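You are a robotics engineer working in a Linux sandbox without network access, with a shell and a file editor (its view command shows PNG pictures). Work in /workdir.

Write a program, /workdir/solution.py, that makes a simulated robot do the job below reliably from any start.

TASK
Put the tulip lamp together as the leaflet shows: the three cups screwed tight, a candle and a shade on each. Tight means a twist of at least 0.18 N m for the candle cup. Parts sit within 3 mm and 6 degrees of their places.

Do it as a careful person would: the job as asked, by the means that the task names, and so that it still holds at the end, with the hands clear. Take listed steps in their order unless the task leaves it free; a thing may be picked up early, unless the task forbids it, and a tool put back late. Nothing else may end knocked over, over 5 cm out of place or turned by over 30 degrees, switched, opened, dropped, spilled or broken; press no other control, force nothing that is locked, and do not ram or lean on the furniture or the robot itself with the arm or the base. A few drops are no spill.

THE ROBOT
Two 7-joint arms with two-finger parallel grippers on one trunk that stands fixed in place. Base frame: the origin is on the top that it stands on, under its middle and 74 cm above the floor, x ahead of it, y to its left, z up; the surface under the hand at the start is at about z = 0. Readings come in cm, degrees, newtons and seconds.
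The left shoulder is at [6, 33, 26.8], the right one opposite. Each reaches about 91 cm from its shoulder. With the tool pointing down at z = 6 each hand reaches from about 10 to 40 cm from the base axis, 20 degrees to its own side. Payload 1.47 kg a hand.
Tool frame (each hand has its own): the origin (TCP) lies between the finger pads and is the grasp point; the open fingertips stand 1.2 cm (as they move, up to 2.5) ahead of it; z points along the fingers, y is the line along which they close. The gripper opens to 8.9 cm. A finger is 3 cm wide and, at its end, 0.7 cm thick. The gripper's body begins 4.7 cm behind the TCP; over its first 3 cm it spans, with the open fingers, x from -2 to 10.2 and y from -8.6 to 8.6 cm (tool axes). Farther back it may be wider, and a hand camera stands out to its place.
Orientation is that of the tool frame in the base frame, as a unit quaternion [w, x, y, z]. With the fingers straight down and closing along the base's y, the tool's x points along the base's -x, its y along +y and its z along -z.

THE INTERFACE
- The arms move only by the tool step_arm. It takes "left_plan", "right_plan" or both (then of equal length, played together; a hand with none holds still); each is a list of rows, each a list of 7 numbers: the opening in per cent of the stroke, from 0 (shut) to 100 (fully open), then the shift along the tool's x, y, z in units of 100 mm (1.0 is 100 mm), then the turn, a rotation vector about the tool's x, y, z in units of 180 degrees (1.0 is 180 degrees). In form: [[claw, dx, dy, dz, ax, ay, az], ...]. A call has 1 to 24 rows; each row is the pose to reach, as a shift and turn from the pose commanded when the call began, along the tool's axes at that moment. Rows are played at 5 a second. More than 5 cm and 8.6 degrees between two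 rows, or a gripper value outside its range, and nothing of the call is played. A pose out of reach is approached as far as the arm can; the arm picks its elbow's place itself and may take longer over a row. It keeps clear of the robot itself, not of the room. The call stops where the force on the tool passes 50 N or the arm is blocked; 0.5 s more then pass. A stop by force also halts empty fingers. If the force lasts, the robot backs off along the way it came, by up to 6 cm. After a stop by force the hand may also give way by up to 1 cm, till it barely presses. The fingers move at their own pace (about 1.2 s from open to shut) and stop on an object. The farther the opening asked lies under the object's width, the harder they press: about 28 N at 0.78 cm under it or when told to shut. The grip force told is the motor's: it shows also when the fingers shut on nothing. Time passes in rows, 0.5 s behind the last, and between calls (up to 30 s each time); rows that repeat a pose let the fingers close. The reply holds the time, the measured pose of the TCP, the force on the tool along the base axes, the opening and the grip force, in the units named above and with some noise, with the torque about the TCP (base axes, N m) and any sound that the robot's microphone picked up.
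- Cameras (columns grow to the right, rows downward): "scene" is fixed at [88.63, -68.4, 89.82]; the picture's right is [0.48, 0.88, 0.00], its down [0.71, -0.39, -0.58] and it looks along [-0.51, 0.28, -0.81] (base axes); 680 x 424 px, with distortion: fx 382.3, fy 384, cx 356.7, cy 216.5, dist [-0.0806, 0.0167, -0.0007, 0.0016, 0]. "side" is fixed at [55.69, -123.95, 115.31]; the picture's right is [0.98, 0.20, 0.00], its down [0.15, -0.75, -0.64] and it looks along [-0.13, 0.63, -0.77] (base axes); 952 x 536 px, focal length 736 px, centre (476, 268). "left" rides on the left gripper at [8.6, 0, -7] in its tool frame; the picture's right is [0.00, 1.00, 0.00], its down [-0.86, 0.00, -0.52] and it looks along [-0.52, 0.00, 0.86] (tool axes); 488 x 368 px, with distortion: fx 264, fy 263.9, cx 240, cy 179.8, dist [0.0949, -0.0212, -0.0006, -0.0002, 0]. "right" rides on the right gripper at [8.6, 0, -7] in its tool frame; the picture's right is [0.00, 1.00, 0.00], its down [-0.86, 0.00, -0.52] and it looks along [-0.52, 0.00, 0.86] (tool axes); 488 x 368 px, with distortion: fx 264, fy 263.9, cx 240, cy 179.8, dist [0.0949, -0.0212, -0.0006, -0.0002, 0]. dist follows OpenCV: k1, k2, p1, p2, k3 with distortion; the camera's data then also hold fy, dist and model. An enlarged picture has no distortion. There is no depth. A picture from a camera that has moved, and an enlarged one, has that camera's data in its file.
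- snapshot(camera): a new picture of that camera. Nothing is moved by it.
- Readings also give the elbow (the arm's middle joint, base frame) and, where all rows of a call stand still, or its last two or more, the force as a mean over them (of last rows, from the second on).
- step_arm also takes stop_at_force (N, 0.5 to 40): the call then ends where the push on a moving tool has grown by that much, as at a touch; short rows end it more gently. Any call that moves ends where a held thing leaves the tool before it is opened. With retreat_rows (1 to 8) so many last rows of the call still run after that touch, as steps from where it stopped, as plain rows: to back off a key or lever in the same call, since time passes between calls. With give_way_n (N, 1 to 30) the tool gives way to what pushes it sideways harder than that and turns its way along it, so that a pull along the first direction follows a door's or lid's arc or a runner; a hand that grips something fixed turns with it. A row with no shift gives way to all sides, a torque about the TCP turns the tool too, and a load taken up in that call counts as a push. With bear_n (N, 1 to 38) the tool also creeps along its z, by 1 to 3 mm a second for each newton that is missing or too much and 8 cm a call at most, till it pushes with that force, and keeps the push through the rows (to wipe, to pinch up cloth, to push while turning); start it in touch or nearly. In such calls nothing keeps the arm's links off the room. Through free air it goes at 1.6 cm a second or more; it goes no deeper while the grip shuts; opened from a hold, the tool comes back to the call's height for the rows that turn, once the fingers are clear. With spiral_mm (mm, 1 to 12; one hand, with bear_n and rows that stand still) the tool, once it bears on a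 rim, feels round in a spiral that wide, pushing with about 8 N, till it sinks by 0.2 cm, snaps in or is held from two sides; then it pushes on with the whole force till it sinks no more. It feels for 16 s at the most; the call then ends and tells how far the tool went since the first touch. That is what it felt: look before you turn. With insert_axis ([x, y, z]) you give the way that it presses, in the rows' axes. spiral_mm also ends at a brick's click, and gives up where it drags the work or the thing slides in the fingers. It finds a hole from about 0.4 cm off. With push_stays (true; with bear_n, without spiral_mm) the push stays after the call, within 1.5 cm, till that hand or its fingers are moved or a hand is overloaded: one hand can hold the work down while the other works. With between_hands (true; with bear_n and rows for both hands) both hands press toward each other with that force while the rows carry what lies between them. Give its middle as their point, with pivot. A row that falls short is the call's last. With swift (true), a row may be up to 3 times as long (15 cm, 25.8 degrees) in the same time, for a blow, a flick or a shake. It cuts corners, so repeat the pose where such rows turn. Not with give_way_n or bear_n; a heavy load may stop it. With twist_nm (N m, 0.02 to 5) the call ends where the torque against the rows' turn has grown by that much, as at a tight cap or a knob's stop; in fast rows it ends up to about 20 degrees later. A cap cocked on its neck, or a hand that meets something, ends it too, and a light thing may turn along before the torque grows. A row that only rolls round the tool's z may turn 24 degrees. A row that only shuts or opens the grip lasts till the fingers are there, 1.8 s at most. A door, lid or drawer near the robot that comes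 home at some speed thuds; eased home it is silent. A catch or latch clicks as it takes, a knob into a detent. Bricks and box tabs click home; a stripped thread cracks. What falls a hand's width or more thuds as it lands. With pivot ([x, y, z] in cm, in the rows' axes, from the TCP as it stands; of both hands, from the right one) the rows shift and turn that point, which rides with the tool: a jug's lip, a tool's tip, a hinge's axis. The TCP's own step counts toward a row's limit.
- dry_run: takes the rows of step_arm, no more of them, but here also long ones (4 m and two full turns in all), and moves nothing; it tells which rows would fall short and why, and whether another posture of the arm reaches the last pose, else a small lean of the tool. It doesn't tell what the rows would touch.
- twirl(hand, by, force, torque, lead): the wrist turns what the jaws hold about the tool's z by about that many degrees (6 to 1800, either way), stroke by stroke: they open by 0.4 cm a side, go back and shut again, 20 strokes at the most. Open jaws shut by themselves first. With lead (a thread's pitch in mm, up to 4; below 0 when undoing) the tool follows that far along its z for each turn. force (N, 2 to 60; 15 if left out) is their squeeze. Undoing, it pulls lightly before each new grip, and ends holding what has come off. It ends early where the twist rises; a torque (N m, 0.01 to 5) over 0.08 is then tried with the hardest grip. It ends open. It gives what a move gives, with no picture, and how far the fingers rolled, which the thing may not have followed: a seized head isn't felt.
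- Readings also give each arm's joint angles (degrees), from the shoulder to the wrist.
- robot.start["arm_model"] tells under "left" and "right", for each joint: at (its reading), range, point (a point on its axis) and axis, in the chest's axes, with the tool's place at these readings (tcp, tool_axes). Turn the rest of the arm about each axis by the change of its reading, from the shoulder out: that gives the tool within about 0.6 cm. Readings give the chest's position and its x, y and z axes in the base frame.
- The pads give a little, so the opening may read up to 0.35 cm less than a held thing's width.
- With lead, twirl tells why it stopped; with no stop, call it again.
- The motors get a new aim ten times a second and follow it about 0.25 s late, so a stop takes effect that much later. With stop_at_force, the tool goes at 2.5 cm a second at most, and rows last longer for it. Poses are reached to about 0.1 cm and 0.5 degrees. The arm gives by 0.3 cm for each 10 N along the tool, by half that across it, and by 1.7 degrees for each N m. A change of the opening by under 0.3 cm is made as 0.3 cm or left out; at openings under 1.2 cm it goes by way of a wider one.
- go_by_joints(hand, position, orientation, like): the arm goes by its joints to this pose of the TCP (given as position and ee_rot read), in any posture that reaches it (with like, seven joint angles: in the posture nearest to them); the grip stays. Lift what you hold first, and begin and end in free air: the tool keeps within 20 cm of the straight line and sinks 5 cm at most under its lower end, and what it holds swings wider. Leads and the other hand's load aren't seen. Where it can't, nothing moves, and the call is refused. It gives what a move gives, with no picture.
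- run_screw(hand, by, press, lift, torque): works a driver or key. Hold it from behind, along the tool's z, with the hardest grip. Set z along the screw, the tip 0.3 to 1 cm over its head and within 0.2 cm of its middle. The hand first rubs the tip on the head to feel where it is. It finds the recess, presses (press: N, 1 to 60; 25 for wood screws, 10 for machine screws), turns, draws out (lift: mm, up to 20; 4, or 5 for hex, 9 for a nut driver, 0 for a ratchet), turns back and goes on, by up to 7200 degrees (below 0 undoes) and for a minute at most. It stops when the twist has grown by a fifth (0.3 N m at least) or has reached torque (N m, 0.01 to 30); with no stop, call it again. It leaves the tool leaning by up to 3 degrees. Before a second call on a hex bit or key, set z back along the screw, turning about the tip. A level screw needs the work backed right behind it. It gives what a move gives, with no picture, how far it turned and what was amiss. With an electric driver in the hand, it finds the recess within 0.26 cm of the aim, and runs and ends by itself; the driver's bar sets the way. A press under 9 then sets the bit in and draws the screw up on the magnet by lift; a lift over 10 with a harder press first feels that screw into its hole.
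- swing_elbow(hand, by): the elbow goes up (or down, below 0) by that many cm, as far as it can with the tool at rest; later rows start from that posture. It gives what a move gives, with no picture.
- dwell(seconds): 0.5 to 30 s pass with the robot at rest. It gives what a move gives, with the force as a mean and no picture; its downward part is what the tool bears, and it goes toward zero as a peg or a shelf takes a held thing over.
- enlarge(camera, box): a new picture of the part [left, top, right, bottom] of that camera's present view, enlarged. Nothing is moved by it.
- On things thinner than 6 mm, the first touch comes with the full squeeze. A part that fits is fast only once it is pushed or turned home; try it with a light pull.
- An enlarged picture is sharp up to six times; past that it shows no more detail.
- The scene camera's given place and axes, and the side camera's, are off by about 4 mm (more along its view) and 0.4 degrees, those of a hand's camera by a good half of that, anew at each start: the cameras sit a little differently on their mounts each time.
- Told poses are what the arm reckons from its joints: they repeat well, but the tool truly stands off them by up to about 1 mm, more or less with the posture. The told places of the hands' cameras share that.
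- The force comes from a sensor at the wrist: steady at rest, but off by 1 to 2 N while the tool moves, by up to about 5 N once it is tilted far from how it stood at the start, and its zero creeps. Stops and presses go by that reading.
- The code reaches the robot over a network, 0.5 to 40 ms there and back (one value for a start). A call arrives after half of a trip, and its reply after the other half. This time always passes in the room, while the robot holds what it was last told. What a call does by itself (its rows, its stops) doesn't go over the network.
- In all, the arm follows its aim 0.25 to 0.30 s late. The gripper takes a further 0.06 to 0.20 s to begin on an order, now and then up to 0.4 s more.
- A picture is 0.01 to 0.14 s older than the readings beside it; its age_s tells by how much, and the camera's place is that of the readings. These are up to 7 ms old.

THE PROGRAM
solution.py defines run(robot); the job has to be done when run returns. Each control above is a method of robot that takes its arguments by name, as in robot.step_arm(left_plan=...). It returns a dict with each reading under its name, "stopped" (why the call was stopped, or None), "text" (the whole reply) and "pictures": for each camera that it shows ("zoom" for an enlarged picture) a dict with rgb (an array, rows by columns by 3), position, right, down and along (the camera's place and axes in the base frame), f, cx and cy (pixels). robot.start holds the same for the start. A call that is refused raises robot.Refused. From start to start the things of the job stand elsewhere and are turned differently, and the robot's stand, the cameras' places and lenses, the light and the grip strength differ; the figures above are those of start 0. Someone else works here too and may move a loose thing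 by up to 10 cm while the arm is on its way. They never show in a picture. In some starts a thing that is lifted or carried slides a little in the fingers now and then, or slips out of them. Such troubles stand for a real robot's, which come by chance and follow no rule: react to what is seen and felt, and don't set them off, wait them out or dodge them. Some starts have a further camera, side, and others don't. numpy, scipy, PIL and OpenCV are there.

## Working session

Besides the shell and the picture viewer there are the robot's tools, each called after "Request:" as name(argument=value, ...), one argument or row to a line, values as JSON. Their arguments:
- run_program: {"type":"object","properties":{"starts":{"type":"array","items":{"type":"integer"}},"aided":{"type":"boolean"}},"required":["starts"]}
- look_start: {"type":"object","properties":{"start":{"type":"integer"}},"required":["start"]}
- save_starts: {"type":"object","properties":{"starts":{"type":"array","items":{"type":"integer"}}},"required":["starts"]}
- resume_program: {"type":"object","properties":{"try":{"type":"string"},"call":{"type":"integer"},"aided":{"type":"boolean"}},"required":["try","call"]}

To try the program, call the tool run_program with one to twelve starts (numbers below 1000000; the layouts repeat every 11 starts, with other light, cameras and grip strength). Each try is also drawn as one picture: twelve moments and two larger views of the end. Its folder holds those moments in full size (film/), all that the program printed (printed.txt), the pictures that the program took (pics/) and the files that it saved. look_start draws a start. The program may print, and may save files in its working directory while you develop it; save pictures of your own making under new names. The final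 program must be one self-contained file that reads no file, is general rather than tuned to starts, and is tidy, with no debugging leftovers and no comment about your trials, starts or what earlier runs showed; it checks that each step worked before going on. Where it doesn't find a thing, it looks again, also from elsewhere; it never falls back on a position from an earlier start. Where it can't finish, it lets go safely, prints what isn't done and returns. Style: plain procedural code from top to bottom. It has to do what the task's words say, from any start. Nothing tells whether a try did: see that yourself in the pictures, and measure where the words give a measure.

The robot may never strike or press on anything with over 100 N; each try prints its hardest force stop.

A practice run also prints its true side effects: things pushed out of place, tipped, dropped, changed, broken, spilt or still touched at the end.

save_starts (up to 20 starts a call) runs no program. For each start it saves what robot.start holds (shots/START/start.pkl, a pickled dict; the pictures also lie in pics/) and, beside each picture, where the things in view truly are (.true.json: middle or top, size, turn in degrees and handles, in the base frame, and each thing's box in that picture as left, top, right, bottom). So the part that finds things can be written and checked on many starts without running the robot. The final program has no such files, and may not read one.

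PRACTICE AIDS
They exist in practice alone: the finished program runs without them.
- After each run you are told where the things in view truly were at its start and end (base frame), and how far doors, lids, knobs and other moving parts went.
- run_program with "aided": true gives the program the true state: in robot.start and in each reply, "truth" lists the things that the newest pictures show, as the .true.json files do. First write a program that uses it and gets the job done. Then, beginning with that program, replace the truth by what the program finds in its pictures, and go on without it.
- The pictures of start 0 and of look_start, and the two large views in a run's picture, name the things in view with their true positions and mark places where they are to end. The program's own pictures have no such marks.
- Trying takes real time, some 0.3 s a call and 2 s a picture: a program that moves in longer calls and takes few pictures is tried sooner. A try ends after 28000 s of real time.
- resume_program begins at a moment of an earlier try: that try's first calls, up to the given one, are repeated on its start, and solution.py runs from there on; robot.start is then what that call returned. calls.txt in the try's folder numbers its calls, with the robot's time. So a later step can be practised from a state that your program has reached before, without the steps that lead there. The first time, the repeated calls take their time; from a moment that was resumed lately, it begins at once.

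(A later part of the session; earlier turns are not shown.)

```bash
cd /workdir; cat src/c_*.py
```

```text
# ---------------------------------------------------------------- pictures

def view_of(shot, camera, screens):
    """A picture without distortion, with its camera's pose; screens are solids that hide part of it."""
    R = np.column_stack([shot["right"], shot["down"], shot["along"]])
    view = dict(rgb=shot["rgb"], f=shot["f"], centre=np.array([shot["cx"], shot["cy"]]), camera=camera,
                told=(np.array(shot["position"], float), R), screens=screens)
    view["inside"] = shot.get("inside", np.ones(shot["rgb"].shape[:2], bool))
    smooth = cv2.GaussianBlur(np.sqrt(shot["rgb"].astype(np.float32) + 12) * 22, (0, 0), 1.1)
    gx, gy = (cv2.Sobel(smooth, cv2.CV_32F, *order, scale=1 / 8) for order in ((1, 0), (0, 1)))
    view["tensor"] = np.dstack([(gx * gx).mean(2), (gx * gy).mean(2), (gy * gy).mean(2)])
    xx, xy, yy = cv2.split(view["tensor"])
    view["grain"] = max(0.6, 2.2 * float(np.sqrt(np.percentile((xx + yy)[view["inside"]], 20))))
    view["lines"] = np.dstack([xx - yy, 2 * xy]) / (xx + yy + (2 * view["grain"]) ** 2)[:, :, None]
    return mounted(view)


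def mounted(view):
    """Corrects the told pose of a view by what has been measured of its camera's mount."""
    (p, R), mount = view["told"], world["mount"].get(view["camera"], np.zeros(6))
    view.update(p=p + R @ mount[:3], R=R @ Rotation.from_rotvec(mount[3:]).as_matrix())
    return view


def project(view, points):
    local = (points - view["p"]) @ view["R"]
    return local[..., :2] / np.maximum(local[..., 2:], 0.5) * view["f"] + view["centre"]


def point_at(view, pixel, height):
    """The point at this height that shows at this pixel."""
    ray = view["R"] @ np.r_[(pixel - view["centre"]) / view["f"], 1]
    return view["p"] + ray * (height - view["p"][2]) / min(ray[2], -0.05)


def sample(image, pixels):
    """The image's values at these pixels; zero outside it."""
    column, row = np.moveaxis(np.round(pixels).astype(int), -1, 0)
    inside = (column >= 0) & (row >= 0) & (column < image.shape[1]) & (row < image.shape[0])
    values = image[row * inside, column * inside]
    return values * inside.reshape(inside.shape + (1,) * (image.ndim - 2))


def silhouette(view, solids):
    mask = np.zeros(view["rgb"].shape[:2], np.uint8)
    for solid in solids:
        rings = hull_rings(solid)
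        depths = ((rings - view["p"]) @ view["R"][:, 2] - 1.0)[:, :, None]
        for a, b, depth_a, depth_b in zip(rings, rings[1:], depths, depths[1:]):
            cut = a + (b - a) * depth_a / (depth_a - depth_b + 1e-9)
            corners = np.vstack([a, b, cut])[np.vstack([depth_a, depth_b, -depth_a * depth_b])[:, 0] > 0]
            if len(corners) > 2:
                pixels = project(view, corners).round().astype(np.int32)
                cv2.fillConvexPoly(mask, cv2.convexHull(pixels), 1)
    return mask > 0


def thickness(mask):
    """For each pixel of the mask, its distance from the nearest one outside."""
    return cv2.distanceTransform(mask.astype(np.uint8), cv2.DIST_L2, 5)


def grown(mask, pixels):
    """The mask widened by so many pixels, or narrowed where that is negative."""
    return thickness(~mask) <= pixels if pixels > 0 else thickness(mask) > -pixels


def stitched(shots):
    """One picture from enlarged tiles of the same view."""
    f = max(shot["f"] for shot in shots)
    corners = np.array([(np.array(corner) - [s["cx"], s["cy"]]) * f / s["f"]
                        for s in shots for corner in ((0, 0), s["rgb"].shape[1::-1])])
    centre, size = -corners.min(0), tuple(np.ptp(corners, axis=0).astype(int))
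    total = np.zeros((size[1], size[0], 4), np.float32)
    for s in shots:
        rows, columns = s["rgb"].shape[:2]
        weight = np.outer(np.bartlett(rows), np.bartlett(columns))[:, :, None] ** 2
        tile = (np.dstack([s["rgb"], np.ones((rows, columns))]) * weight).astype(np.float32)
        scale = f / s["f"]
        total += cv2.warpAffine(tile, np.c_[scale * np.eye(2), centre - scale * np.array([s["cx"], s["cy"]])], size)
    rgb = (total[:, :, :3] / np.maximum(total[:, :, 3:], 1e-20)).clip(0, 255).astype(np.uint8)
    inside = cv2.erode((total[:, :, 3] > 0).astype(np.uint8), np.ones((9, 9)), borderValue=0) > 0
    return dict(shots[0], rgb=rgb, f=f, cx=centre[0], cy=centre[1], inside=inside)


# ---------------------------------------------------------------- fitting shapes to edges

def lathe_edges(solid, eye, spacing):
    profile = solid["profile"]
    runs = np.roll(profile, -1, 0) - profile
    normals = unit(runs[:, ::-1] * [1, -1])
    away, bearing = np.hypot(eye[0], eye[1]) + 1e-9, np.arctan2(eye[1], eye[0])
    pieces = []
    for i, (r, z) in enumerate(profile):
        if r > 0:
            around = np.linspace(0, 2 * np.pi, int(6.3 * r / spacing) + 3, endpoint=False)
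            faces = normals[[i - 1, i]]
            facing = faces[:, :1] * (away * np.cos(around - bearing) - r) + faces[:, 1:] * (eye[2] - z) > 0
            around = around[facing.any(0) if i in solid["creases"] else facing[0] != facing[1]]
            cos, sin = np.cos(around), np.sin(around)
            pieces.append(np.column_stack([r * cos, r * sin, z + 0 * cos, -sin, cos, 0 * cos]))
        if normals[i, 0] > 0.01:
            cosine = (r - normals[i, 1] * (eye[2] - z) / normals[i, 0]) / away
            count = int(np.linalg.norm(runs[i]) / spacing) + 1
            for side in (-1, 1) if abs(cosine) < 1 else ():
                around = bearing + side * np.arccos(cosine)
                plane = np.array([[np.cos(around), np.sin(around), 0], Z])
                points = (profile[i] + np.outer((np.arange(count) + 0.5) / count, runs[i])) @ plane
                pieces.append(np.hstack([points, np.tile(unit(runs[i]) @ plane, (count, 1))]))
    return np.vstack(pieces)


def box_edges(solid, eye, spacing):
    half, axes = solid["half"], np.eye(3)
    eye = eye - half[2] * Z
    pieces = [np.zeros((0, 6))]
    for i, j, k in ((0, 1, 2), (1, 2, 0), (2, 0, 1)):
        count = int(2 * half[i] / spacing) + 1
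        line = np.outer((np.arange(count) + 0.5) / count * 2 - 1, half[i] * axes[i]) + half[2] * Z
        for a, b in ((-1, -1), (-1, 1), (1, -1), (1, 1)):
            if a * eye[j] > half[j] or b * eye[k] > half[k]:
                points = line + a * half[j] * axes[j] + b * half[k] * axes[k]
                pieces.append(np.hstack([points, np.tile(axes[i], (count, 1))]))
    return np.vstack(pieces)


def hidden(points, eye, solids):
    """Which of the points lie behind or in the solids."""
    behind = np.zeros(len(points), bool)
    rays = unit(eye - points)
    lengths = np.linalg.norm(eye - points, axis=1)
    for solid in solids:
        half = solid["half"] - 0.02
        start, ray = (points - solid["p"]) @ solid["R"] - solid["half"][2] * Z, rays @ solid["R"] + 1e-9
        a, b = (-half - start) / ray, (half - start) / ray
        near, far = np.maximum(np.minimum(a, b).max(1), 0), np.minimum(np.maximum(a, b).min(1), lengths)
        through = np.flatnonzero((far > near) & ~behind)
        if "profile" in solid and len(through):
            steps = np.linspace(near[through], far[through], int(8 * half.max()) % 64 + 24)
            x, y, z = np.moveaxis(start[through] + steps[:, :, None] * ray[through], -1, 0)
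            cells = np.stack([np.hypot(x, y) * 40, (z + solid["half"][2]) * 40 + 1], -1)
            through = through[sample(solid["section"], cells).any(0)]
        behind[through] = True
    return behind


def in_line(solids, eye, target, radius):
    """The solids that may stand between the eye and a ball."""
    if not solids:
        return []
    centres = np.array([s["p"] + s["R"][:, 2] * s["half"][2] for s in solids])
    reach = np.linalg.norm([s["half"] for s in solids], axis=1) + radius
    line = eye - target
    nearest = target + np.outer(np.clip((centres - target) @ line / (line @ line), 0, 1), line)
    return [s for s, near in zip(solids, np.linalg.norm(centres - nearest, axis=1) < reach) if near]


def distance_seen(view, things):
    return np.linalg.norm(view.get("focus", [middle(things[0])])[0] - view["p"])


def edges(view, things, others=()):
    """The things' edges that the view can show: points, their normals in the picture, and their share of all."""
    solids = solids_of(things)
    corners = project(view, np.vstack([hull_rings(s, 6).reshape(-1, 3) for s in solids]))
    if (corners.max(0) < 0).any() or (corners.min(0) > view["rgb"].shape[1::-1]).any():
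        return np.zeros((0, 3)), np.zeros((0, 2)), 0.0
    spacing = max(0.08, 3.0 * distance_seen(view, things) / view["f"])
    pieces = []
    for s in solids:
        local = (lathe_edges if "profile" in s else box_edges)(s, (view["p"] - s["p"]) @ s["R"], spacing)
        pieces.append(np.hstack([local[:, :3] @ s["R"].T + s["p"], local[:, 3:] @ s["R"].T]))
    found = np.vstack(pieces)
    if "focus" in view:
        found = found[np.linalg.norm(found[:, :3] - view["focus"][0], axis=1) < view["focus"][1]]
    found = found[~hidden(found[:, :3], view["p"], solids)]
    whole = max(len(found), 1)
    found = found[sample(view["inside"], project(view, found[:, :3])) & ((found[:, :3] - view["p"]) @ view["R"][:, 2] > 2)]
    if len(found):
        centre = found[:, :3].mean(0)
        radius = np.linalg.norm(found[:, :3] - centre, axis=1).max()
        screens = in_line(view["screens"] + solids_of(others), view["p"], centre, radius)
        found = found[~hidden(found[:, :3], view["p"], screens)]
    points = found[:, :3]
    along = unit(project(view, points + 0.01 * found[:, 3:]) - project(view, points))
    return points, along[:, ::-1] * [-1, 1], len(found) / whole


def agreement(view, pixels, normals):
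    """From -1 to 1: how well the picture shows edges with these normals at these pixels."""
    doubled = np.column_stack([normals[:, 0] ** 2 - normals[:, 1] ** 2, 2 * normals[:, 0] * normals[:, 1]])
    return (sample(view["lines"], pixels) * doubled).sum(-1)


def moved(things, twist, pivot):
    """The things after a shift twist[:3] and a turn twist[3:] (radians) about the pivot."""
    R = Rotation.from_rotvec(twist[3:]).as_matrix()
    return [dict(t, p=pivot + twist[:3] + R @ (t["p"] - pivot), R=R @ t["R"]) for t in things]


def level_twists(reach, step, turns=(0,)):
    """A grid of moves over the table."""
    shifts = np.arange(-round(reach / step), round(reach / step) + 1) * step
    return np.array([(x, y, 0, 0, 0, np.radians(a)) for x in shifts for y in shifts for a in turns])


def search(views, things, twists, others=(), pivot=None):
    """The things after that one of the twists which lays their edges best on the pictures."""
    pivot = middle(things[0]) if pivot is None else pivot
    turns = Rotation.from_rotvec(twists[:, 3:]).as_matrix().transpose(0, 2, 1)
    scores = -1e-3 * np.linalg.norm(twists, axis=1)
    for view in views:
        points, normals, _ = edges(view, things, others)
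        every = len(points) // 100 + 1
        placed = (points[::every] - pivot) @ turns + pivot + twists[:, None, :3]
        scores += every * agreement(view, project(view, placed), normals[::every]).sum(1)
    return moved(things, twists[scores.argmax()], pivot)


def edge_offsets(view, points, normals, reach):
    """How far, in pixels along its normal, the picture's edge lies from each point, and a weight for that."""
    steps = np.linspace(-reach, reach, int(4 * reach) + 1)
    at = (project(view, points)[:, None] + steps[:, None] * normals[:, None]).astype(np.float32)
    xx, xy, yy = np.moveaxis(cv2.remap(view["tensor"], at, None, cv2.INTER_LINEAR), -1, 0)
    across = normals[:, :1] ** 2 * xx + 2 * normals[:, :1] * normals[:, 1:] * xy + normals[:, 1:] ** 2 * yy
    strength = np.sqrt(np.maximum(across, 0))
    before, here, after = strength[:, :-2], strength[:, 1:-1], strength[:, 2:]
    straight = (across / (xx + yy + 1e-6))[:, 1:-1] ** 4
    worth = ((here >= before) & (here > after)) * straight * here ** 2 / (here ** 2 + (4 * view["grain"]) ** 2)
    worth = worth * np.exp(-2 * (steps[1:-1] / reach) ** 2)
    best = np.arange(len(points)), worth.argmax(1)
    fine = (after - before)[best] / np.maximum((2 * here - before - after)[best], 1e-6) / 2
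    return steps[1:-1][best[1]] + fine.clip(-0.5, 0.5) * (steps[1] - steps[0]), worth[best]


def edge_equations(view, things, others, reach):
    """Weighted equations g @ (shift of the point) = offset that would bring the edges onto the picture's."""
    points, normals, _ = edges(view, things, others)
    if len(points) == 0:
        return points, points, np.zeros(0)
    depth = (points - view["p"]) @ view["R"][:, 2]
    offsets, weights = edge_offsets(view, points, normals, max(2.5, reach * view["f"] / np.median(depth)))
    g = np.einsum("nkc,nc->nk", project(view, points[:, None] + 0.01 * np.eye(3)) - project(view, points)[:, None], normals) / 0.01
    scale = np.sqrt(weights) / (1.0 + 0.05 * view["f"] / depth)
    return points, g * scale[:, None], offsets * scale


def freedom(shifts=(), turns=()):
    """The ways in which a fit may move a thing: shifts in cm and turns in degrees, each as far as is likely."""
    return np.array([np.r_[s, 0, 0, 0] for s in shifts] + [np.r_[0, 0, 0, np.radians(t)] for t in turns])


def refine(views, things, ways, others=(), pivot=None, reaches=(0.25, 0.15, 0.1, 0.08)):
    """The things, moved in the given ways till their edges lie on those in the pictures."""
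    pivot = middle(things[0]) if pivot is None else pivot
    amounts = np.zeros(len(ways))
    for reach in reaches:
        twist = amounts @ ways
        rows, offsets = [np.eye(len(ways))], [-amounts]
        for view in views:
            points, g, offset = edge_equations(view, moved(things, twist, pivot), others, reach)
            rows.append(np.hstack([g, np.cross(points - pivot - twist[:3], g)]) @ ways.T)
            offsets.append(offset)
        amounts = amounts + np.linalg.lstsq(np.vstack(rows), np.concatenate(offsets), rcond=None)[0]
    return moved(things, amounts @ ways, pivot)


def edge_match(view, things, others=()):
    """How well the picture shows the things' edges (0 to 1), and what share of them is in view."""
    points, normals, share = edges(view, things, others)
    if len(points) < 8:
        return 0.0, 0.0
    slack = 0.5 + 0.04 * view["f"] / distance_seen(view, things)
    pixels = project(view, points) + np.array([-slack, 0, slack])[:, None, None] * normals
    return float(agreement(view, pixels, normals).max(0).mean()), share


def calibrate(views, things):
    """Fits the mount of the views' camera together with the level place of things that they all show."""
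    camera, pivot = views[0]["camera"], things[0]["p"]
    likely = np.r_[[0.25] * 3, [np.radians(0.3)] * 3]
    ways = freedom([X, Y])
    for reach in (0.6, 0.4, 0.3, 0.2, 0.15, 0.1, 0.08, 0.08):
        mount = world["mount"].get(camera, np.zeros(6))
        rows, offsets = [np.eye(8)], [np.r_[-mount / likely, 0, 0]]
        for view in views:
            points, g, offset = edge_equations(mounted(view), things, (), reach)
            own = -np.hstack([g @ view["R"], np.cross(points - view["p"], g) @ view["R"]]) * likely
            rows.append(np.hstack([own, g[:, :2]]) * 0.3)
            offsets.append(offset * 0.3)
        change = np.linalg.lstsq(np.vstack(rows), np.concatenate(offsets), rcond=None)[0]
        world["mount"][camera] = mount + change[:6] * likely
        things = moved(things, change[6:] @ ways, pivot)
    for view in views:
        mounted(view)
    return things
```

```bash
cd /workdir; cat src/d_*.py src/e_*.py
```

```text
# ---------------------------------------------------------------- finding things

COUNT = dict(foot=1, block=1, stem=1, collar=1, branch=1, dish=3, cup=3, candle=3, shade=3)
GROUPS = (("red", ("shade", "stem")), ("yellow", ("foot",)), ("yellow", ("block",)), ("yellow", ("branch",)),
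          ("yellow", ("cup", "collar")), ("pale", ("dish", "candle")))
SURE = 0.56
FALLEN = {"stem": (180, 84, 104), "branch": (90, -90), "dish": (180,), "cup": (180, 90), "candle": (90,), "shade": (180, 90)}
GIRTH = {"shade": (1.2, 5), "stem": (0.9, 3.2), "foot": (3, 8), "block": (1.4, 4), "branch": (0.7, 2.6),
         "cup": (1.0, 3.2), "collar": (0.7, 2.4), "dish": (0.9, 4.5), "candle": (0.45, 3.5)}


def robot_screens(camera):
    """Solids for what the robot itself hides from this camera."""
    solids = solids_of(world["fixtures"])
    for hand in ("left", "right"):
        p, R = tool_pose(hand)
        solids += finger_solids(p, R, float(read("opening", hand)))
        joints = forward(hand, read("joint angles", hand))[2][0]
        solids.append(rod(7.0, joints[0], joints[3]))
        if hand != camera:
            solids += [rod(6.5, joints[3], joints[4]), rod(6.0, joints[4], p - 22 * R[:, 2]),
                       box((17, 16, 22), p + R @ [2.5, 0, -26], R)]
    return solids


def colours(view):
    """Masks for red, yellow and pale things and for printed paper, judged against the table's own grey."""
    if "colours" not in view:
        per_cm = view["f"] / view["p"][2]
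        rgb = cv2.GaussianBlur(view["rgb"].astype(np.float32), (0, 0), 1.0) + 8
        light, tint = np.log(rgb.mean(2)), np.log(rgb[:, :, :2] / rgb[:, :, 1:])
        free = view["inside"] & ~grown(silhouette(view, view["screens"]), 3)
        strength = np.sqrt(view["tensor"][:, :, 0] + view["tensor"][:, :, 2])
        plain = free & grown(strength < 2.2 * view["grain"], -3) & (np.abs(tint).max(2) < 0.3)
        if plain.any():
            tint, light = tint - np.median(tint[plain], axis=0), light - np.percentile(light[plain], 40)
        red = (tint[:, :, 0] > 0.3) & (tint[:, :, 0] > 1.3 * tint[:, :, 1])
        yellow = (tint[:, :, 1] > 0.15) & (tint.sum(2) > 0.33) & ~red
        white = (light > 0.25) & (np.abs(tint).max(2) < 0.2)
        pale = ((strength > 4 * view["grain"]) | white) & free & ~grown(red | yellow, 4)
        pale = grown(grown(pale, 0.6 * per_cm), -0.6 * per_cm)
        pale &= ~grown(grown(pale, -4.5 * per_cm), 4.8 * per_cm)
        paper = grown(grown(white & free, 3 * per_cm), -3 * per_cm)
        paper &= grown(paper & grown(red | yellow, -2) & ~grown(~paper, 0.5 * per_cm), 9 * per_cm)
        view["colours"] = dict(free=free, red=red & free, yellow=yellow & free, paper=paper & free, pale=pale & free)
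    return view["colours"]


def resting(kind, centre, yaw=0.0, tilt=0.0):
    """A thing at rest on the table with its middle over centre."""
    t = thing(kind, np.zeros(3), turn(Z, yaw) @ turn(X, tilt))
    lowest = min(hull_rings(s)[..., 2].min() for s in solids_of([t]))
    return dict(t, p=(centre - middle(t)) * [1, 1, 0] - lowest * Z)


def upright(t):
    return t["R"][2, 2] > 0.97


def has_direction(t):
    return t["kind"] in ("block", "branch", "leaflet") or abs(t["R"][2, 2]) < 0.97


def settle(views, things, others, reach=0.6, turning=4.0):
    """Fits things that stand on the table to the views, from a guess that may be off by about so much."""
    turning *= has_direction(things[0])
    turns = np.unique(turning * np.linspace(-1, 1, 7))
    things = search(views, things, level_twists(reach, max(reach / 8, 0.2), turns), others)
    return refine(views, things, freedom([X, Y], [turning * Z]), others)


def support(views, things, others):
    """Over all views: how well the things' edges show, and how many whole sights of them that comes from."""
    match, share = np.array([edge_match(view, things, others) for view in views]).T
    return (match * share).sum() / max(share.sum(), 1e-6), share.sum()


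def patch_near(view, pixels, start, kind):
    """The middle and the direction of the patch of pixels that a thing of this kind at start would cover."""
    height = min(height_of(kind), 2 * radius_of(kind), 2.0 if kind == "foot" else 9) / 2
    span = {"branch": 11, "block": 9, "foot": 7}.get(kind, 0.65 * np.hypot(height_of(kind), 2 * radius_of(kind)))
    window = span * view["f"] / np.linalg.norm(point_at(view, start, height) - view["p"])
    for _ in range(3):
        near = pixels[np.linalg.norm(pixels - start, axis=1) < window]
        start = near.mean(0) if len(near) else start
    axis = np.linalg.eigh((near - start).T @ (near - start))[1][:, 1]
    return start, azimuth(point_at(view, start + axis, height) - point_at(view, start, height))


def guesses(view, pixels, start, kind, fallen):
    pixel, direction = patch_near(view, pixels, start, kind)
    for tilt in FALLEN.get(kind, ()) if fallen else (0,):
        if kind in ("branch", "block") or tilt in (0, 180):
            yaws = [direction]
        else:
            yaws = direction + 90 + np.arange(0, 360, 180 if kind == "candle" else 45)
        for yaw in yaws:
            height = 1.0 if kind == "foot" else middle(resting(kind, np.zeros(3), yaw, tilt))[2]
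            yield resting(kind, point_at(view, pixel, height), yaw, tilt)


def overlaps(t, others):
    own = part_balls(t["kind"])[:, :3] @ t["R"].T + t["p"] if t["kind"] in COUNT and t["kind"] not in ("foot", "block") else middle(t)[None]
    solids = solids_of([o for o in others if o["kind"] != "leaflet"] + world["fixtures"])
    return any(distance_to(solid, own).min() < -0.1 for solid in solids)


def judge(view, views, guess, colour, others):
    """Fits a guess; returns the fitted thing and its merit, which is positive only for a sure find."""
    slim = guess["kind"] in ("branch", "block", "candle")
    t = settle([view], [guess], others, 2.4 if colour == "pale" else 1.6, 9 if slim else 21)[0]
    match, share = edge_match(view, [t], others)
    if match < 0.5 or share < 0.45:
        return t, -1
    t = settle(views, [t], others, 0.6)[0] if len(views) > 1 else t
    t["match"], sights = support(views, [t], others)
    masks = colours(view)
    body = silhouette(view, solids_of([t])) & masks["free"]
    own = ~(masks["red"] | masks["yellow"]) if colour == "pale" else masks[colour]
    if not body.any() or own[body].mean() < (0.85 if colour == "pale" else 0.35) or sights < 0.6:
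        return t, -1
    size = np.sqrt(body.sum()) * np.linalg.norm(t["p"] - view["p"]) / view["f"]
    return t, (t["match"] - SURE) * size * min(sights, 2.5)


def patches(view, colour, known):
    """Patches of this colour that no known thing explains: thickest pixel, half width in cm, and pixels."""
    per_cm = view["f"] / view["p"][2]
    mask = colours(view)[colour] & ~grown(silhouette(view, solids_of(known, BULK_SEEN)), 0.35 * per_cm)
    mask = grown(grown(mask, 0.8 * per_cm), -0.8 * per_cm) & grown(view["inside"], -2)
    labels, depth = cv2.connectedComponents(mask.astype(np.uint8))[1], thickness(mask)
    for _ in range(20):
        row, column = np.unravel_index(depth.argmax(), depth.shape)
        start, width = np.array([column, row], float), depth[row, column]
        if width < 0.4 * per_cm:
            return
        spot = point_at(view, start, 1.5)
        if within_room(spot):
            pixels = np.argwhere(labels == labels[row, column])[:, ::-1].astype(float)
            yield start, width * ((spot - view["p"]) @ view["R"][:, 2]) / view["f"], pixels
        cv2.circle(depth, (int(column), int(row)), int(2 * width + 1.0 * per_cm), 0, -1)


def find_group(views, colour, kinds, known, fallen):
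    """Things of these kinds that the views show besides the known ones, the surest first."""
    candidates = []
    for view in views:
        certain = [t for _, t in candidates if t["match"] > 0.75 and t["kind"] == kinds[0]]
        for start, girth, pixels in patches(view, colour, known + certain):
            for kind in [k for k in kinds if GIRTH[k][0] < girth < GIRTH[k][1]]:
                for guess in guesses(view, pixels, start, kind, fallen):
                    t, merit = judge(view, views, guess, colour, known + certain)
                    if merit > 0:
                        candidates.append((merit, t))
    found = []
    for _, t in sorted(candidates, key=lambda candidate: -candidate[0]):
        if not overlaps(t, known + found) and not any(overlaps(other, [t]) for other in found):
            found.append(t)
    return found


def within_room(spot):
    near = min(level_distance(spot, arm_base(hand)) for hand in ("left", "right")) < 92
    return near and (not world["wall"] or spot @ world["wall"][0] < world["wall"][1])


def find_leaflet(views):
    """The leaflet is the white, leaning board with grey table round it."""
    grid = np.stack(np.meshgrid(np.arange(-30, 130), np.arange(-90, 90)), -1).astype(float)
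    board = SHAPES["leaflet"][0]
    front = [board["p"] + board["R"] @ [x, 0, z] for x in np.linspace(-19.5, 19.5, 9) for z in (1.5, 8, 15, 22, 28)]
    around = [np.array([x, -11.5, 0]) for x in np.linspace(-20, 20, 15)]
    around += [board["p"] + board["R"] @ [x, 0, z] for x in (-23, 23) for z in np.linspace(1.5, 28, 9)]
    layers = {}
    for height in {round(point[2], 1) for point in front + around}:
        points = np.dstack([grid, np.full(grid.shape[:2], height)])
        votes = [sample(colours(v)["paper"] * 2.0 - colours(v)["free"], project(v, points)) for v in views]
        layers[height] = np.sum(votes, 0).astype(np.float32)
    candidates = []
    for yaw in range(0, 360, 4):
        total = 0
        for points, weight in ((front, 1.0), (around, -1.0)):
            for point in points:
                x, y, _ = turn(Z, yaw) @ point
                total = total + weight * np.roll(layers[round(point[2], 1)], (-round(y), -round(x)), (0, 1))
        candidates.append((total.max(), thing("leaflet", [*grid.reshape(-1, 2)[total.argmax()], 0], turn(Z, yaw))))
    fitted = [settle(views, [t], [], 2.0)[0] for _, t in sorted(candidates, key=lambda c: -c[0])[:12:2]]
    best = max(fitted, key=lambda t: np.prod(support(views, [t], [])))
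    return best if support(views, [best], [])[0] > 0.4 else None


def find_all(views, known, missing, elsewhere=()):
    """New things in the views: the missing numbers of each kind, and upright ones of kinds thought to be elsewhere."""
    found = []
    for fallen in (False, True):
        for colour, kinds in GROUPS:
            short = {kind: missing.get(kind, 0) - sum(t["kind"] == kind for t in found) for kind in kinds}
            kinds = [k for k in kinds if (short[k] > 0 and k in FALLEN if fallen else short[k] > 0 or k in elsewhere)]
            for t in find_group(views, colour, kinds, known + found, fallen) if kinds else ():
                if short[t["kind"]] > 0 or t["kind"] in elsewhere and not fallen and t["match"] > 0.68:
                    found.append(t)
                    short[t["kind"]] -= 1
    return found
# ---------------------------------------------------------------- the arms

HANDS = ("left", "right")
STROKE = 8.89
TRAVEL_MARGIN = 2.0


def call(name, **arguments):
    """Runs a control that moves, and keeps its readings."""
    world["reading"] = getattr(world["robot"], name)(**arguments)
    return world["reading"]


def read(name, hand=None):
    return np.array(world["reading"][f"{hand or world['hand']}_{name}"], float)


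def tool_pose(hand=None):
    return read("position", hand), Rotation.from_quat(np.roll(read("ee_rot", hand), -1)).as_matrix()


def arm_base(hand=None):
    return (np.array(world["model"][hand or world["hand"]]["point"][0]) + world["chest"]) * [1, 1, 0]


def forward(hand, q):
    """For rows of joint angles: the tool's pose, and a point and the axis of each joint."""
    model = world["model"][hand]
    q = np.atleast_2d(q)
    R, shift = np.tile(np.eye(3), (len(q), 1, 1)), np.tile(world["chest"], (len(q), 1))
    points, axes = [], []
    for i in range(7):
        axis, point = unit(np.array(model["axis"][i])), np.array(model["point"][i])
        points.append(R @ point + shift)
        axes.append(R @ axis)
        R = R @ Rotation.from_rotvec(np.radians(q[:, i:i + 1] - model["at"][i]) * axis).as_matrix()
        shift = points[-1] - R @ point
    return R @ model["tcp"] + shift, R @ np.array(model["tool_axes"]).T, np.stack(points, 1), np.stack(axes, 1)


def postures(hand, p, R):
    """Joint angles with the elbow upright for these poses, and whether each is within the joints' ranges."""
    model = world["model"][hand]
    p, R = np.atleast_2d(p), R.reshape(-1, 3, 3)
    sense = np.sign(model["axis"][0][2])
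    bearing = azimuth(p - 25 * R[:, :, 2] - arm_base(hand))
    q = np.tile([0.0, -15, 0, 120, 0, 70, 0], (len(p), 1))
    q[:, 0] = sense * bearing
    q[:, 6] = wrap(sense * (bearing - azimuth(np.cross(R[:, :, 1], -Z))))
    free = [0, 1, 3, 4, 5, 6]
    for _ in range(25):
        at, axes_now, points, axes = forward(hand, q)
        error = np.hstack([p - at, 20 * Rotation.from_matrix(R @ axes_now.transpose(0, 2, 1)).as_rotvec()])
        J = np.concatenate([np.cross(axes, at[:, None] - points), 20 * axes], 2)[:, free]
        step = np.degrees(np.linalg.solve(J @ J.transpose(0, 2, 1) + np.eye(6), J @ error[:, :, None])[:, :, 0])
        q[:, free] += step * np.minimum(1, 20 / (np.abs(step).max(1, keepdims=True) + 1e-9))
    q[:, 6] = wrap(q[:, 6])
    low, high = np.array(model["range"]).T
    inside = ((q > low + 3) & (q < high - 3)).all(1) & (q[:, 3] > 35) & (q[:, 5] > 3)
    return q, inside & (np.linalg.norm(error, axis=1) < 0.1)


def hand_balls(opening):
    """Balls (x, y, z, radius) that cover the hand, in the tool frame; the first twelve are the fingers."""
    y, tip = opening / 2, fingertip(opening)
    balls = [(x, s * (y + 0.45), tip - 0.5, 0.65) for s in (-1, 1) for x in (-1, 1)]
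    balls += [(x, s * (y + 0.7), tip - z, 0.95) for s in (-1, 1) for x in (-0.7, 0.7) for z in (1.7, 3.2)]
    for s in (-1, 1):
        balls += [(0, s * (y + 1.0), tip - 4.8, 1.5), (0, s * (y + 2.8), tip - 6.5, 1.7),
                  (0, s * (y + 2.8), tip - 8.2, 1.7), (0, s * 3, -7, 2.7), (0, s * 2, -10.5, 3.5)]
    balls += [(0, 0, -7, 2.7), (-4, 0, -9.6, 2.7), (8.9, 0, -7.9, 2.9), (5.5, 0, -10.5, 1.6)]
    balls += [(0, 0, -z, 4.8) for z in (14, 18, 22, 25)]
    return np.array(balls)


def arm_balls(points):
    """Balls (N, 6, 4) round the wrist, the forearm and the upper arm."""
    shoulder, elbow, wrist = points[:, 0], points[:, 3], points[:, 4]
    centres = [wrist, (2 * wrist + elbow) / 3, (wrist + 2 * elbow) / 3, elbow, (elbow + shoulder) / 2, shoulder]
    radii = np.tile([6.5, 7, 8, 9, 9, 8], (len(points), 1))
    return np.concatenate([np.stack(centres, 1), radii[:, :, None]], 2)


def body_balls(hand, q, opening):
    p, R, points, _ = forward(hand, q)
    balls = hand_balls(opening)
    placed = p[:, None] + balls[:, :3] @ R.transpose(0, 2, 1)
    placed = np.concatenate([placed, np.tile(balls[None, :, 3:], (len(p), 1, 1))], 2)
    return np.concatenate([placed, arm_balls(points)], 1)


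def part_balls(kind):
    """Balls (x, y, z, radius) that cover a part, in its own frame."""
    if kind == "branch":
        return np.array([(x, 0, 1.7, 2.3) for x in np.linspace(-8.5, 8.5, 7)])
    radius, height = radius_of(kind), height_of(kind)
    if height < radius:
        return np.array([(*(heading(a)[:2] * (radius - 0.8)), height / 2, 1.1) for a in range(0, 360, 40)])
    return np.array([(0, 0, z, radius * 1.1) for z in np.linspace(radius * 0.6, height - radius * 0.6, 5)])


def room_things():
    return world["fixtures"] + world["furniture"] + world["lamp"] + world["loose"]


def clearance(hand, q, opening, held=None, ignore=None):
    """For rows of joint angles: the least distance of the arm, and of what it holds, from everything else."""
    balls = body_balls(hand, q, opening)
    gaps = [(balls[:, 12:, 2] - balls[:, 12:, 3]).min(1)]
    if held:
        p, R, _, _ = forward(hand, q)
        own = part_balls(held["kind"])
        placed = p[:, None] + (own[:, :3] @ held["R"].T + held["p"]) @ R.transpose(0, 2, 1)
        balls = np.concatenate([np.concatenate([placed, np.tile(own[None, :, 3:], (len(p), 1, 1))], 2), balls], 1)
    moving = balls[:, :-2]
    for solid in solids_of([t for t in room_things() if t is not ignore], BULK):
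        gaps.append((distance_to(solid, moving[..., :3]) - moving[..., 3]).min(1))
    other = "left" if hand == "right" else "right"
    others = body_balls(other, read("joint angles", other), STROKE)[0, 12:]
    apart = np.linalg.norm(moving[:, :, None, :3] - others[:, :3], axis=-1) - moving[:, :, None, 3] - others[:, 3]
    gaps.append(apart.min((1, 2)) - 1)
    if world["wall"]:
        normal, offset = world["wall"]
        gaps.append((offset - moving[..., :3] @ normal - moving[..., 3]).min(1))
    return np.min(gaps, 0)


def rows_to(p, R, step=4.0, hand=None):
    """Rows for a straight move from where the tool is; the last ones are shorter."""
    hand = hand or world["hand"]
    start, axes = tool_pose(hand)
    shift, rotation = (p - start) @ axes, Rotation.from_matrix(axes.T @ R).as_rotvec()
    count = int(np.clip(np.ceil(max(np.linalg.norm(shift) / step, np.linalg.norm(rotation) / 0.12)), 1, 24))
    return [[world["claw"][hand]] + [float(v) for v in np.r_[shift / 10, rotation / np.pi] * (i + 1) / count]
            for i in range(count)]


def go(p, R=None, step=4.0, hand=None, **options):
    """A straight move; returns why it stopped, if it did."""
    hand = hand or world["hand"]
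    R = tool_pose(hand)[1] if R is None else R
    return call("step_arm", **{hand + "_plan": rows_to(p, R, step, hand)}, **options)["stopped"]


def set_opening(width):
    world["claw"][world["hand"]] = float(np.clip(100 * width / STROKE, 0, 100))
    call("step_arm", **{world["hand"] + "_plan": [[world["claw"][world["hand"]], 0, 0, 0, 0, 0, 0]]})


def raised_postures(hand, q, height):
    """Postures at this height, with the tool upright, over or near where q has the tool."""
    p, R, _, _ = forward(hand, q)
    base = arm_base(hand)
    reach = np.clip(level_distance(p[0], base), 20, 58)
    spots = [base + r * heading(azimuth(p[0] - base)) + height * Z for r in (reach, (reach + 38) / 2)]
    raised, inside = postures(hand, np.array(spots), np.array([tool_down(azimuth(p[0] - base))] * 2))
    raised[:, 6] = q[6]
    return list(raised[inside])


def path_samples(route):
    pieces = [np.linspace(a, b, int(np.abs(b - a).max() / 3) + 3) for a, b in zip(route, route[1:])]
    return np.vstack(pieces)


def find_route(hand, goal):
    """Postures from the present one to goal whose way is clear, or None."""
    start, opening = read("joint angles", hand), float(read("opening", hand))
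    held = world["held"] if hand == world["hand"] else None
    ends = np.array([start, goal])
    end_points, end_gaps = forward(hand, ends)[0], clearance(hand, ends, opening, held)
    if end_gaps[1] < 0:
        return None
    routes = [[start, goal]]
    for height in (22, 30, 38, 45):
        ups, downs = raised_postures(hand, start, height), raised_postures(hand, goal, height)
        routes += [[start, via, goal] for via in ups + downs] + [[start, a, b, goal] for a in ups for b in downs]
    for route in routes:
        q = path_samples(route)
        from_ends = np.linalg.norm(forward(hand, q)[0][:, None] - end_points, axis=2)
        needed = np.minimum(TRAVEL_MARGIN, (end_gaps - 0.4 + 0.2 * from_ends).min(1))
        if (clearance(hand, q, opening, held) >= needed).all():
            return route
    return None


def travel(p, R, hand=None):
    """Takes the tool to this pose by a clear way; returns whether it got there."""
    hand = hand or world["hand"]
    goal, inside = postures(hand, p, R)
    if np.abs(goal[0] - read("joint angles", hand)).max() < 0.3:
        return True
    route = find_route(hand, goal[0]) if inside[0] else None
    if route is None:
        return False
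    longest = 35 if world["held"] else 70
    hops = []
    for a, b in zip(route, route[1:]):
        count = int(np.abs((b - a) * [1, 1, 1, 1, 0.5, 1, 0.4]).max() / longest) + 1
        hops += list(np.linspace(a, b, count + 1)[1:])
    for i, q in enumerate(hops):
        at, axes = (p, R) if i == len(hops) - 1 else (value[0] for value in forward(hand, q)[:2])
        try:
            reply = call("go_by_joints", hand=hand, position=at.tolist(), like=q.tolist(),
                         orientation=np.roll(Rotation.from_matrix(axes).as_quat(), 1).tolist())
        except world["robot"].Refused as refusal:
            note("the arm refused a move:", refusal)
            return False
        if reply["stopped"]:
            note("a move was stopped:", reply["stopped"])
            return False
    return True


def note(*words):
    print(f"{world['reading']['time']:7.1f} s ", *words)
```

```bash
cd /workdir; cat src/f_*.py
```

```text
# ---------------------------------------------------------------- looking round

PARK = (0, 17, 42, 8)
NEAR_SURVEY = [(10, 27, 35, 10), (-20, 30, 38, 45), (-45, 26, 35, 10), (-90, 24, 35, 15)]
FAR_SURVEY = [(-72, 44, 35, 22), (-28, 44, 35, 15), (2, 58, 35, 25), (30, 52, 35, 25)]
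SECOND_SURVEY = [(-105, 36, 38, 25), (-85, 52, 36, 35), (-55, 56, 36, 30), (-45, 38, 30, 25), (-12, 42, 32, 30),
                 (15, 64, 34, 45), (42, 40, 32, 25), (70, 24, 36, 15), (-10, 18, 30, -5)]


def polar_pose(hand, bearing, reach, height, lean):
    """A pose by bearing (outwards counts as positive) and reach from the arm's base."""
    bearing *= 1 if hand == "left" else -1
    return arm_base(hand) + reach * heading(bearing) + height * Z, tool_down(bearing, lean)


def picture_size(camera):
    return np.array(world["start"]["pictures"][camera]["rgb"].shape[1::-1])


def enlarged(camera, low, high):
    """The part of the camera's view between two corners, given as shares of its size."""
    size = picture_size(camera)
    box = [int(v) for v in np.r_[low * size, high * size]]
    return world["robot"].enlarge(camera=camera, box=box)["pictures"]["zoom"]


def wide_view(camera, tiled=True):
    if tiled:
        corners = np.array([(0, 0), (0.46, 0), (0, 0.46), (0.46, 0.46)])
        shot = stitched([enlarged(camera, corner, corner + 0.54) for corner in corners])
    else:
        shot = enlarged(camera, np.zeros(2), np.ones(2))
    return view_of(shot, camera, robot_screens(camera))


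def close_view(centre, radius):
    """An enlarged picture of a ball, by the working hand's camera."""
    hand = world["hand"]
    (p, R), lens = tool_pose(), world["lens"][hand]
    eye = dict(lens, p=p + R @ lens["p"], R=R @ lens["R"])
    size = picture_size(hand)
    half = np.clip(1.25 * radius * eye["f"] / np.linalg.norm(centre - eye["p"]) / size[1], 1 / 12, 0.5)
    spot = np.clip(project(eye, centre) / size, half, 1 - half)
    return view_of(enlarged(hand, spot - half, spot + half), hand, robot_screens(hand))


def lens_of(hand):
    """The hand's camera in its tool frame."""
    shot, (p, R) = world["start"]["pictures"][hand], tool_pose(hand)
    return dict(p=(shot["position"] - p) @ R, R=R.T @ np.column_stack([shot["right"], shot["down"], shot["along"]]),
                f=shot["f"], centre=np.array([shot["cx"], shot["cy"]]))


def rest():
    call("dwell", seconds=0.5)


def size_of(t):
    return 10.0 if t["kind"] == "branch" else np.hypot(height_of(t["kind"]) / 2, radius_of(t["kind"]))


def held_things():
    """What the hand holds, in the base frame."""
    if not world["held"]:
        return []
    p, R = tool_pose()
    return [thing(world["held"]["kind"], p + R @ world["held"]["p"], R @ world["held"]["R"])]


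def known_things(without=None):
    return [t for t in world["furniture"] + world["lamp"] + world["loose"] if t is not without] + held_things()


def forget(t):
    world["loose"] = [other for other in world["loose"] if other is not t]


def missing_things():
    known = known_things()
    return {kind: count - sum(t["kind"] == kind for t in known) for kind, count in COUNT.items() if kind != "foot"}


def update_map(views):
    """Brings the list of loose things into line with the views."""
    unseen = []
    for t in world["loose"]:
        others = known_things(t)
        if support(views, [t], others)[1] < 0.6:
            unseen.append(t)
            continue
        fitted = settle(views, [t], others)[0]
        match = support(views, [fitted], others)[0]
        if match > SURE:
            t.update(fitted)
        elif match < 0.42:
            note("the", t["kind"], "is no longer at", t["p"][:2].round(1))
            forget(t)
    missing = missing_things()
    for t in find_all(views, known_things(), missing, [t["kind"] for t in unseen]):
        missing[t["kind"]] -= 1
        earlier = [old for old in unseen if old["kind"] == t["kind"] and level_distance(old["p"], t["p"]) < 12]
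        if missing[t["kind"]] < 0 and earlier:
            forget(earlier[0])
        world["loose"].append(t)


def survey_views(poses):
    views = []
    for pose in poses:
        if travel(*polar_pose(world["hand"], *pose)):
            rest()
            views.append(wide_view(world["hand"]))
    return views


def complete_map():
    """Looks from further places for as long as things are missing."""
    idle = "left" if world["hand"] == "right" else "right"
    if max(missing_things().values()) > 0:
        update_map([wide_view(idle)])
    for pose in SECOND_SURVEY:
        if max(missing_things().values()) > 0:
            views = survey_views([pose])
            if views:
                update_map(views)
    lacking = {kind: count for kind, count in missing_things().items() if count > 0}
    if lacking:
        note("not found:", lacking)


def look_for_lost(near):
    """Looks for a lost part, first round the place where it was last, then all over the table."""
    hand = world["hand"]
    offset = near - arm_base()
    bearing = azimuth(offset) * (1 if hand == "left" else -1)
    first = (bearing, np.clip(np.linalg.norm(offset[:2]) - 4, 20, 60), 35, 25)
    for poses in ([first], NEAR_SURVEY + FAR_SURVEY):
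        views = survey_views(poses)
        if views:
            update_map(views)
        if max(missing_things().values()) <= 0:
            return
    complete_map()


def measure_foot(foot, views):
    """Looks at the foot from four sides: measures the camera's mount, the foot's place and its key's direction."""
    hand, key_views = world["hand"], []
    bearing = azimuth(foot["p"] - arm_base())
    for yaw, height in ((-135, 24), (-45, 17), (45, 24), (135, 17)):
        if travel(foot["p"] + height * Z, tool_down(bearing + yaw)):
            rest()
            views = views + [close_view(foot["p"] + Z, 6.3)]
            key_views.append(close_view(foot["p"] + 11 * Z, 2.6))
    foot = calibrate(views, [foot])[0]
    key_views = [mounted(view) for view in key_views]
    keys = [thing("key", foot["p"], turn(Z, yaw)) for yaw in range(0, 180, 5)]
    pin = [thing("pin", foot["p"])]
    key = max(keys, key=lambda k: support(key_views + views[:1], [k], pin)[0])
    foot = calibrate(views + key_views, [dict(key, kind="foot")])[0]
    key = refine(key_views, [dict(foot, kind="key")], freedom([], [5 * Z]), pin, foot["p"], (0.1, 0.08, 0.05, 0.05))[0]
    note("foot at", foot["p"][:2].round(2), "key along", round(azimuth(key["R"][:, 0]), 1),
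         "mount", (world["mount"][hand] * [10, 10, 10, 57, 57, 57]).round(2), "match", support(key_views, [key], pin)[0].round(2))
    return dict(key, kind="foot")


def choose_hand():
    """Draws both arms in and picks the one nearer to the parts; returns whether any were seen."""
    for hand in HANDS:
        p, R = tool_pose(hand)
        go(p * [1, 1, 0] + max(p[2], 37) * Z, R, hand=hand)
    for bearing in (0, -35):
        for hand in HANDS * 2:
            travel(*polar_pose(hand, bearing, *PARK[1:]), hand=hand)
        rest()
        views = [wide_view(camera) for camera in (*HANDS, "scene")]
        seen = [t for view in views for t in find_all([view], [], {}, ("foot", "block", "shade"))]
        spots = [t["p"] for t in seen if t["kind"] == "foot"] or [t["p"] for t in seen]
        if spots:
            world["hand"] = min(HANDS, key=lambda h: level_distance(arm_base(h), np.array(spots)).mean())
            return True
    return False


def map_room():
    """Finds the leaflet, the foot and the parts; returns whether the work can begin."""
    if not choose_hand():
        return False
    views = survey_views(NEAR_SURVEY)
    leaflet = find_leaflet(views)
    if leaflet is None:
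        views += survey_views([(bearing, 22, 40, 50) for bearing in (-60, -20, 20)])
        leaflet = find_leaflet(views)
    if leaflet is not None:
        world["furniture"] = [leaflet]
        world["wall"] = leaflet["R"][:, 1], leaflet["p"] @ leaflet["R"][:, 1] + 16
    views += survey_views(FAR_SURVEY)
    feet = find_all(views, world["furniture"], dict(foot=1))
    for view in views if not feet else ():
        feet = feet or find_all([view], world["furniture"], dict(foot=1))
    if not feet:
        return False
    world["lamp"] = calibrate(views, feet)
    world["lamp"] = [measure_foot(world["lamp"][0], views)]
    world["furniture"] = [settle(views, [t], [], 1.5)[0] for t in world["furniture"]]
    update_map(views)
    complete_map()
    world["table"] = cv2.convexHull(np.array([t["p"][:2] for t in room_things()], np.float32))
    return True
```

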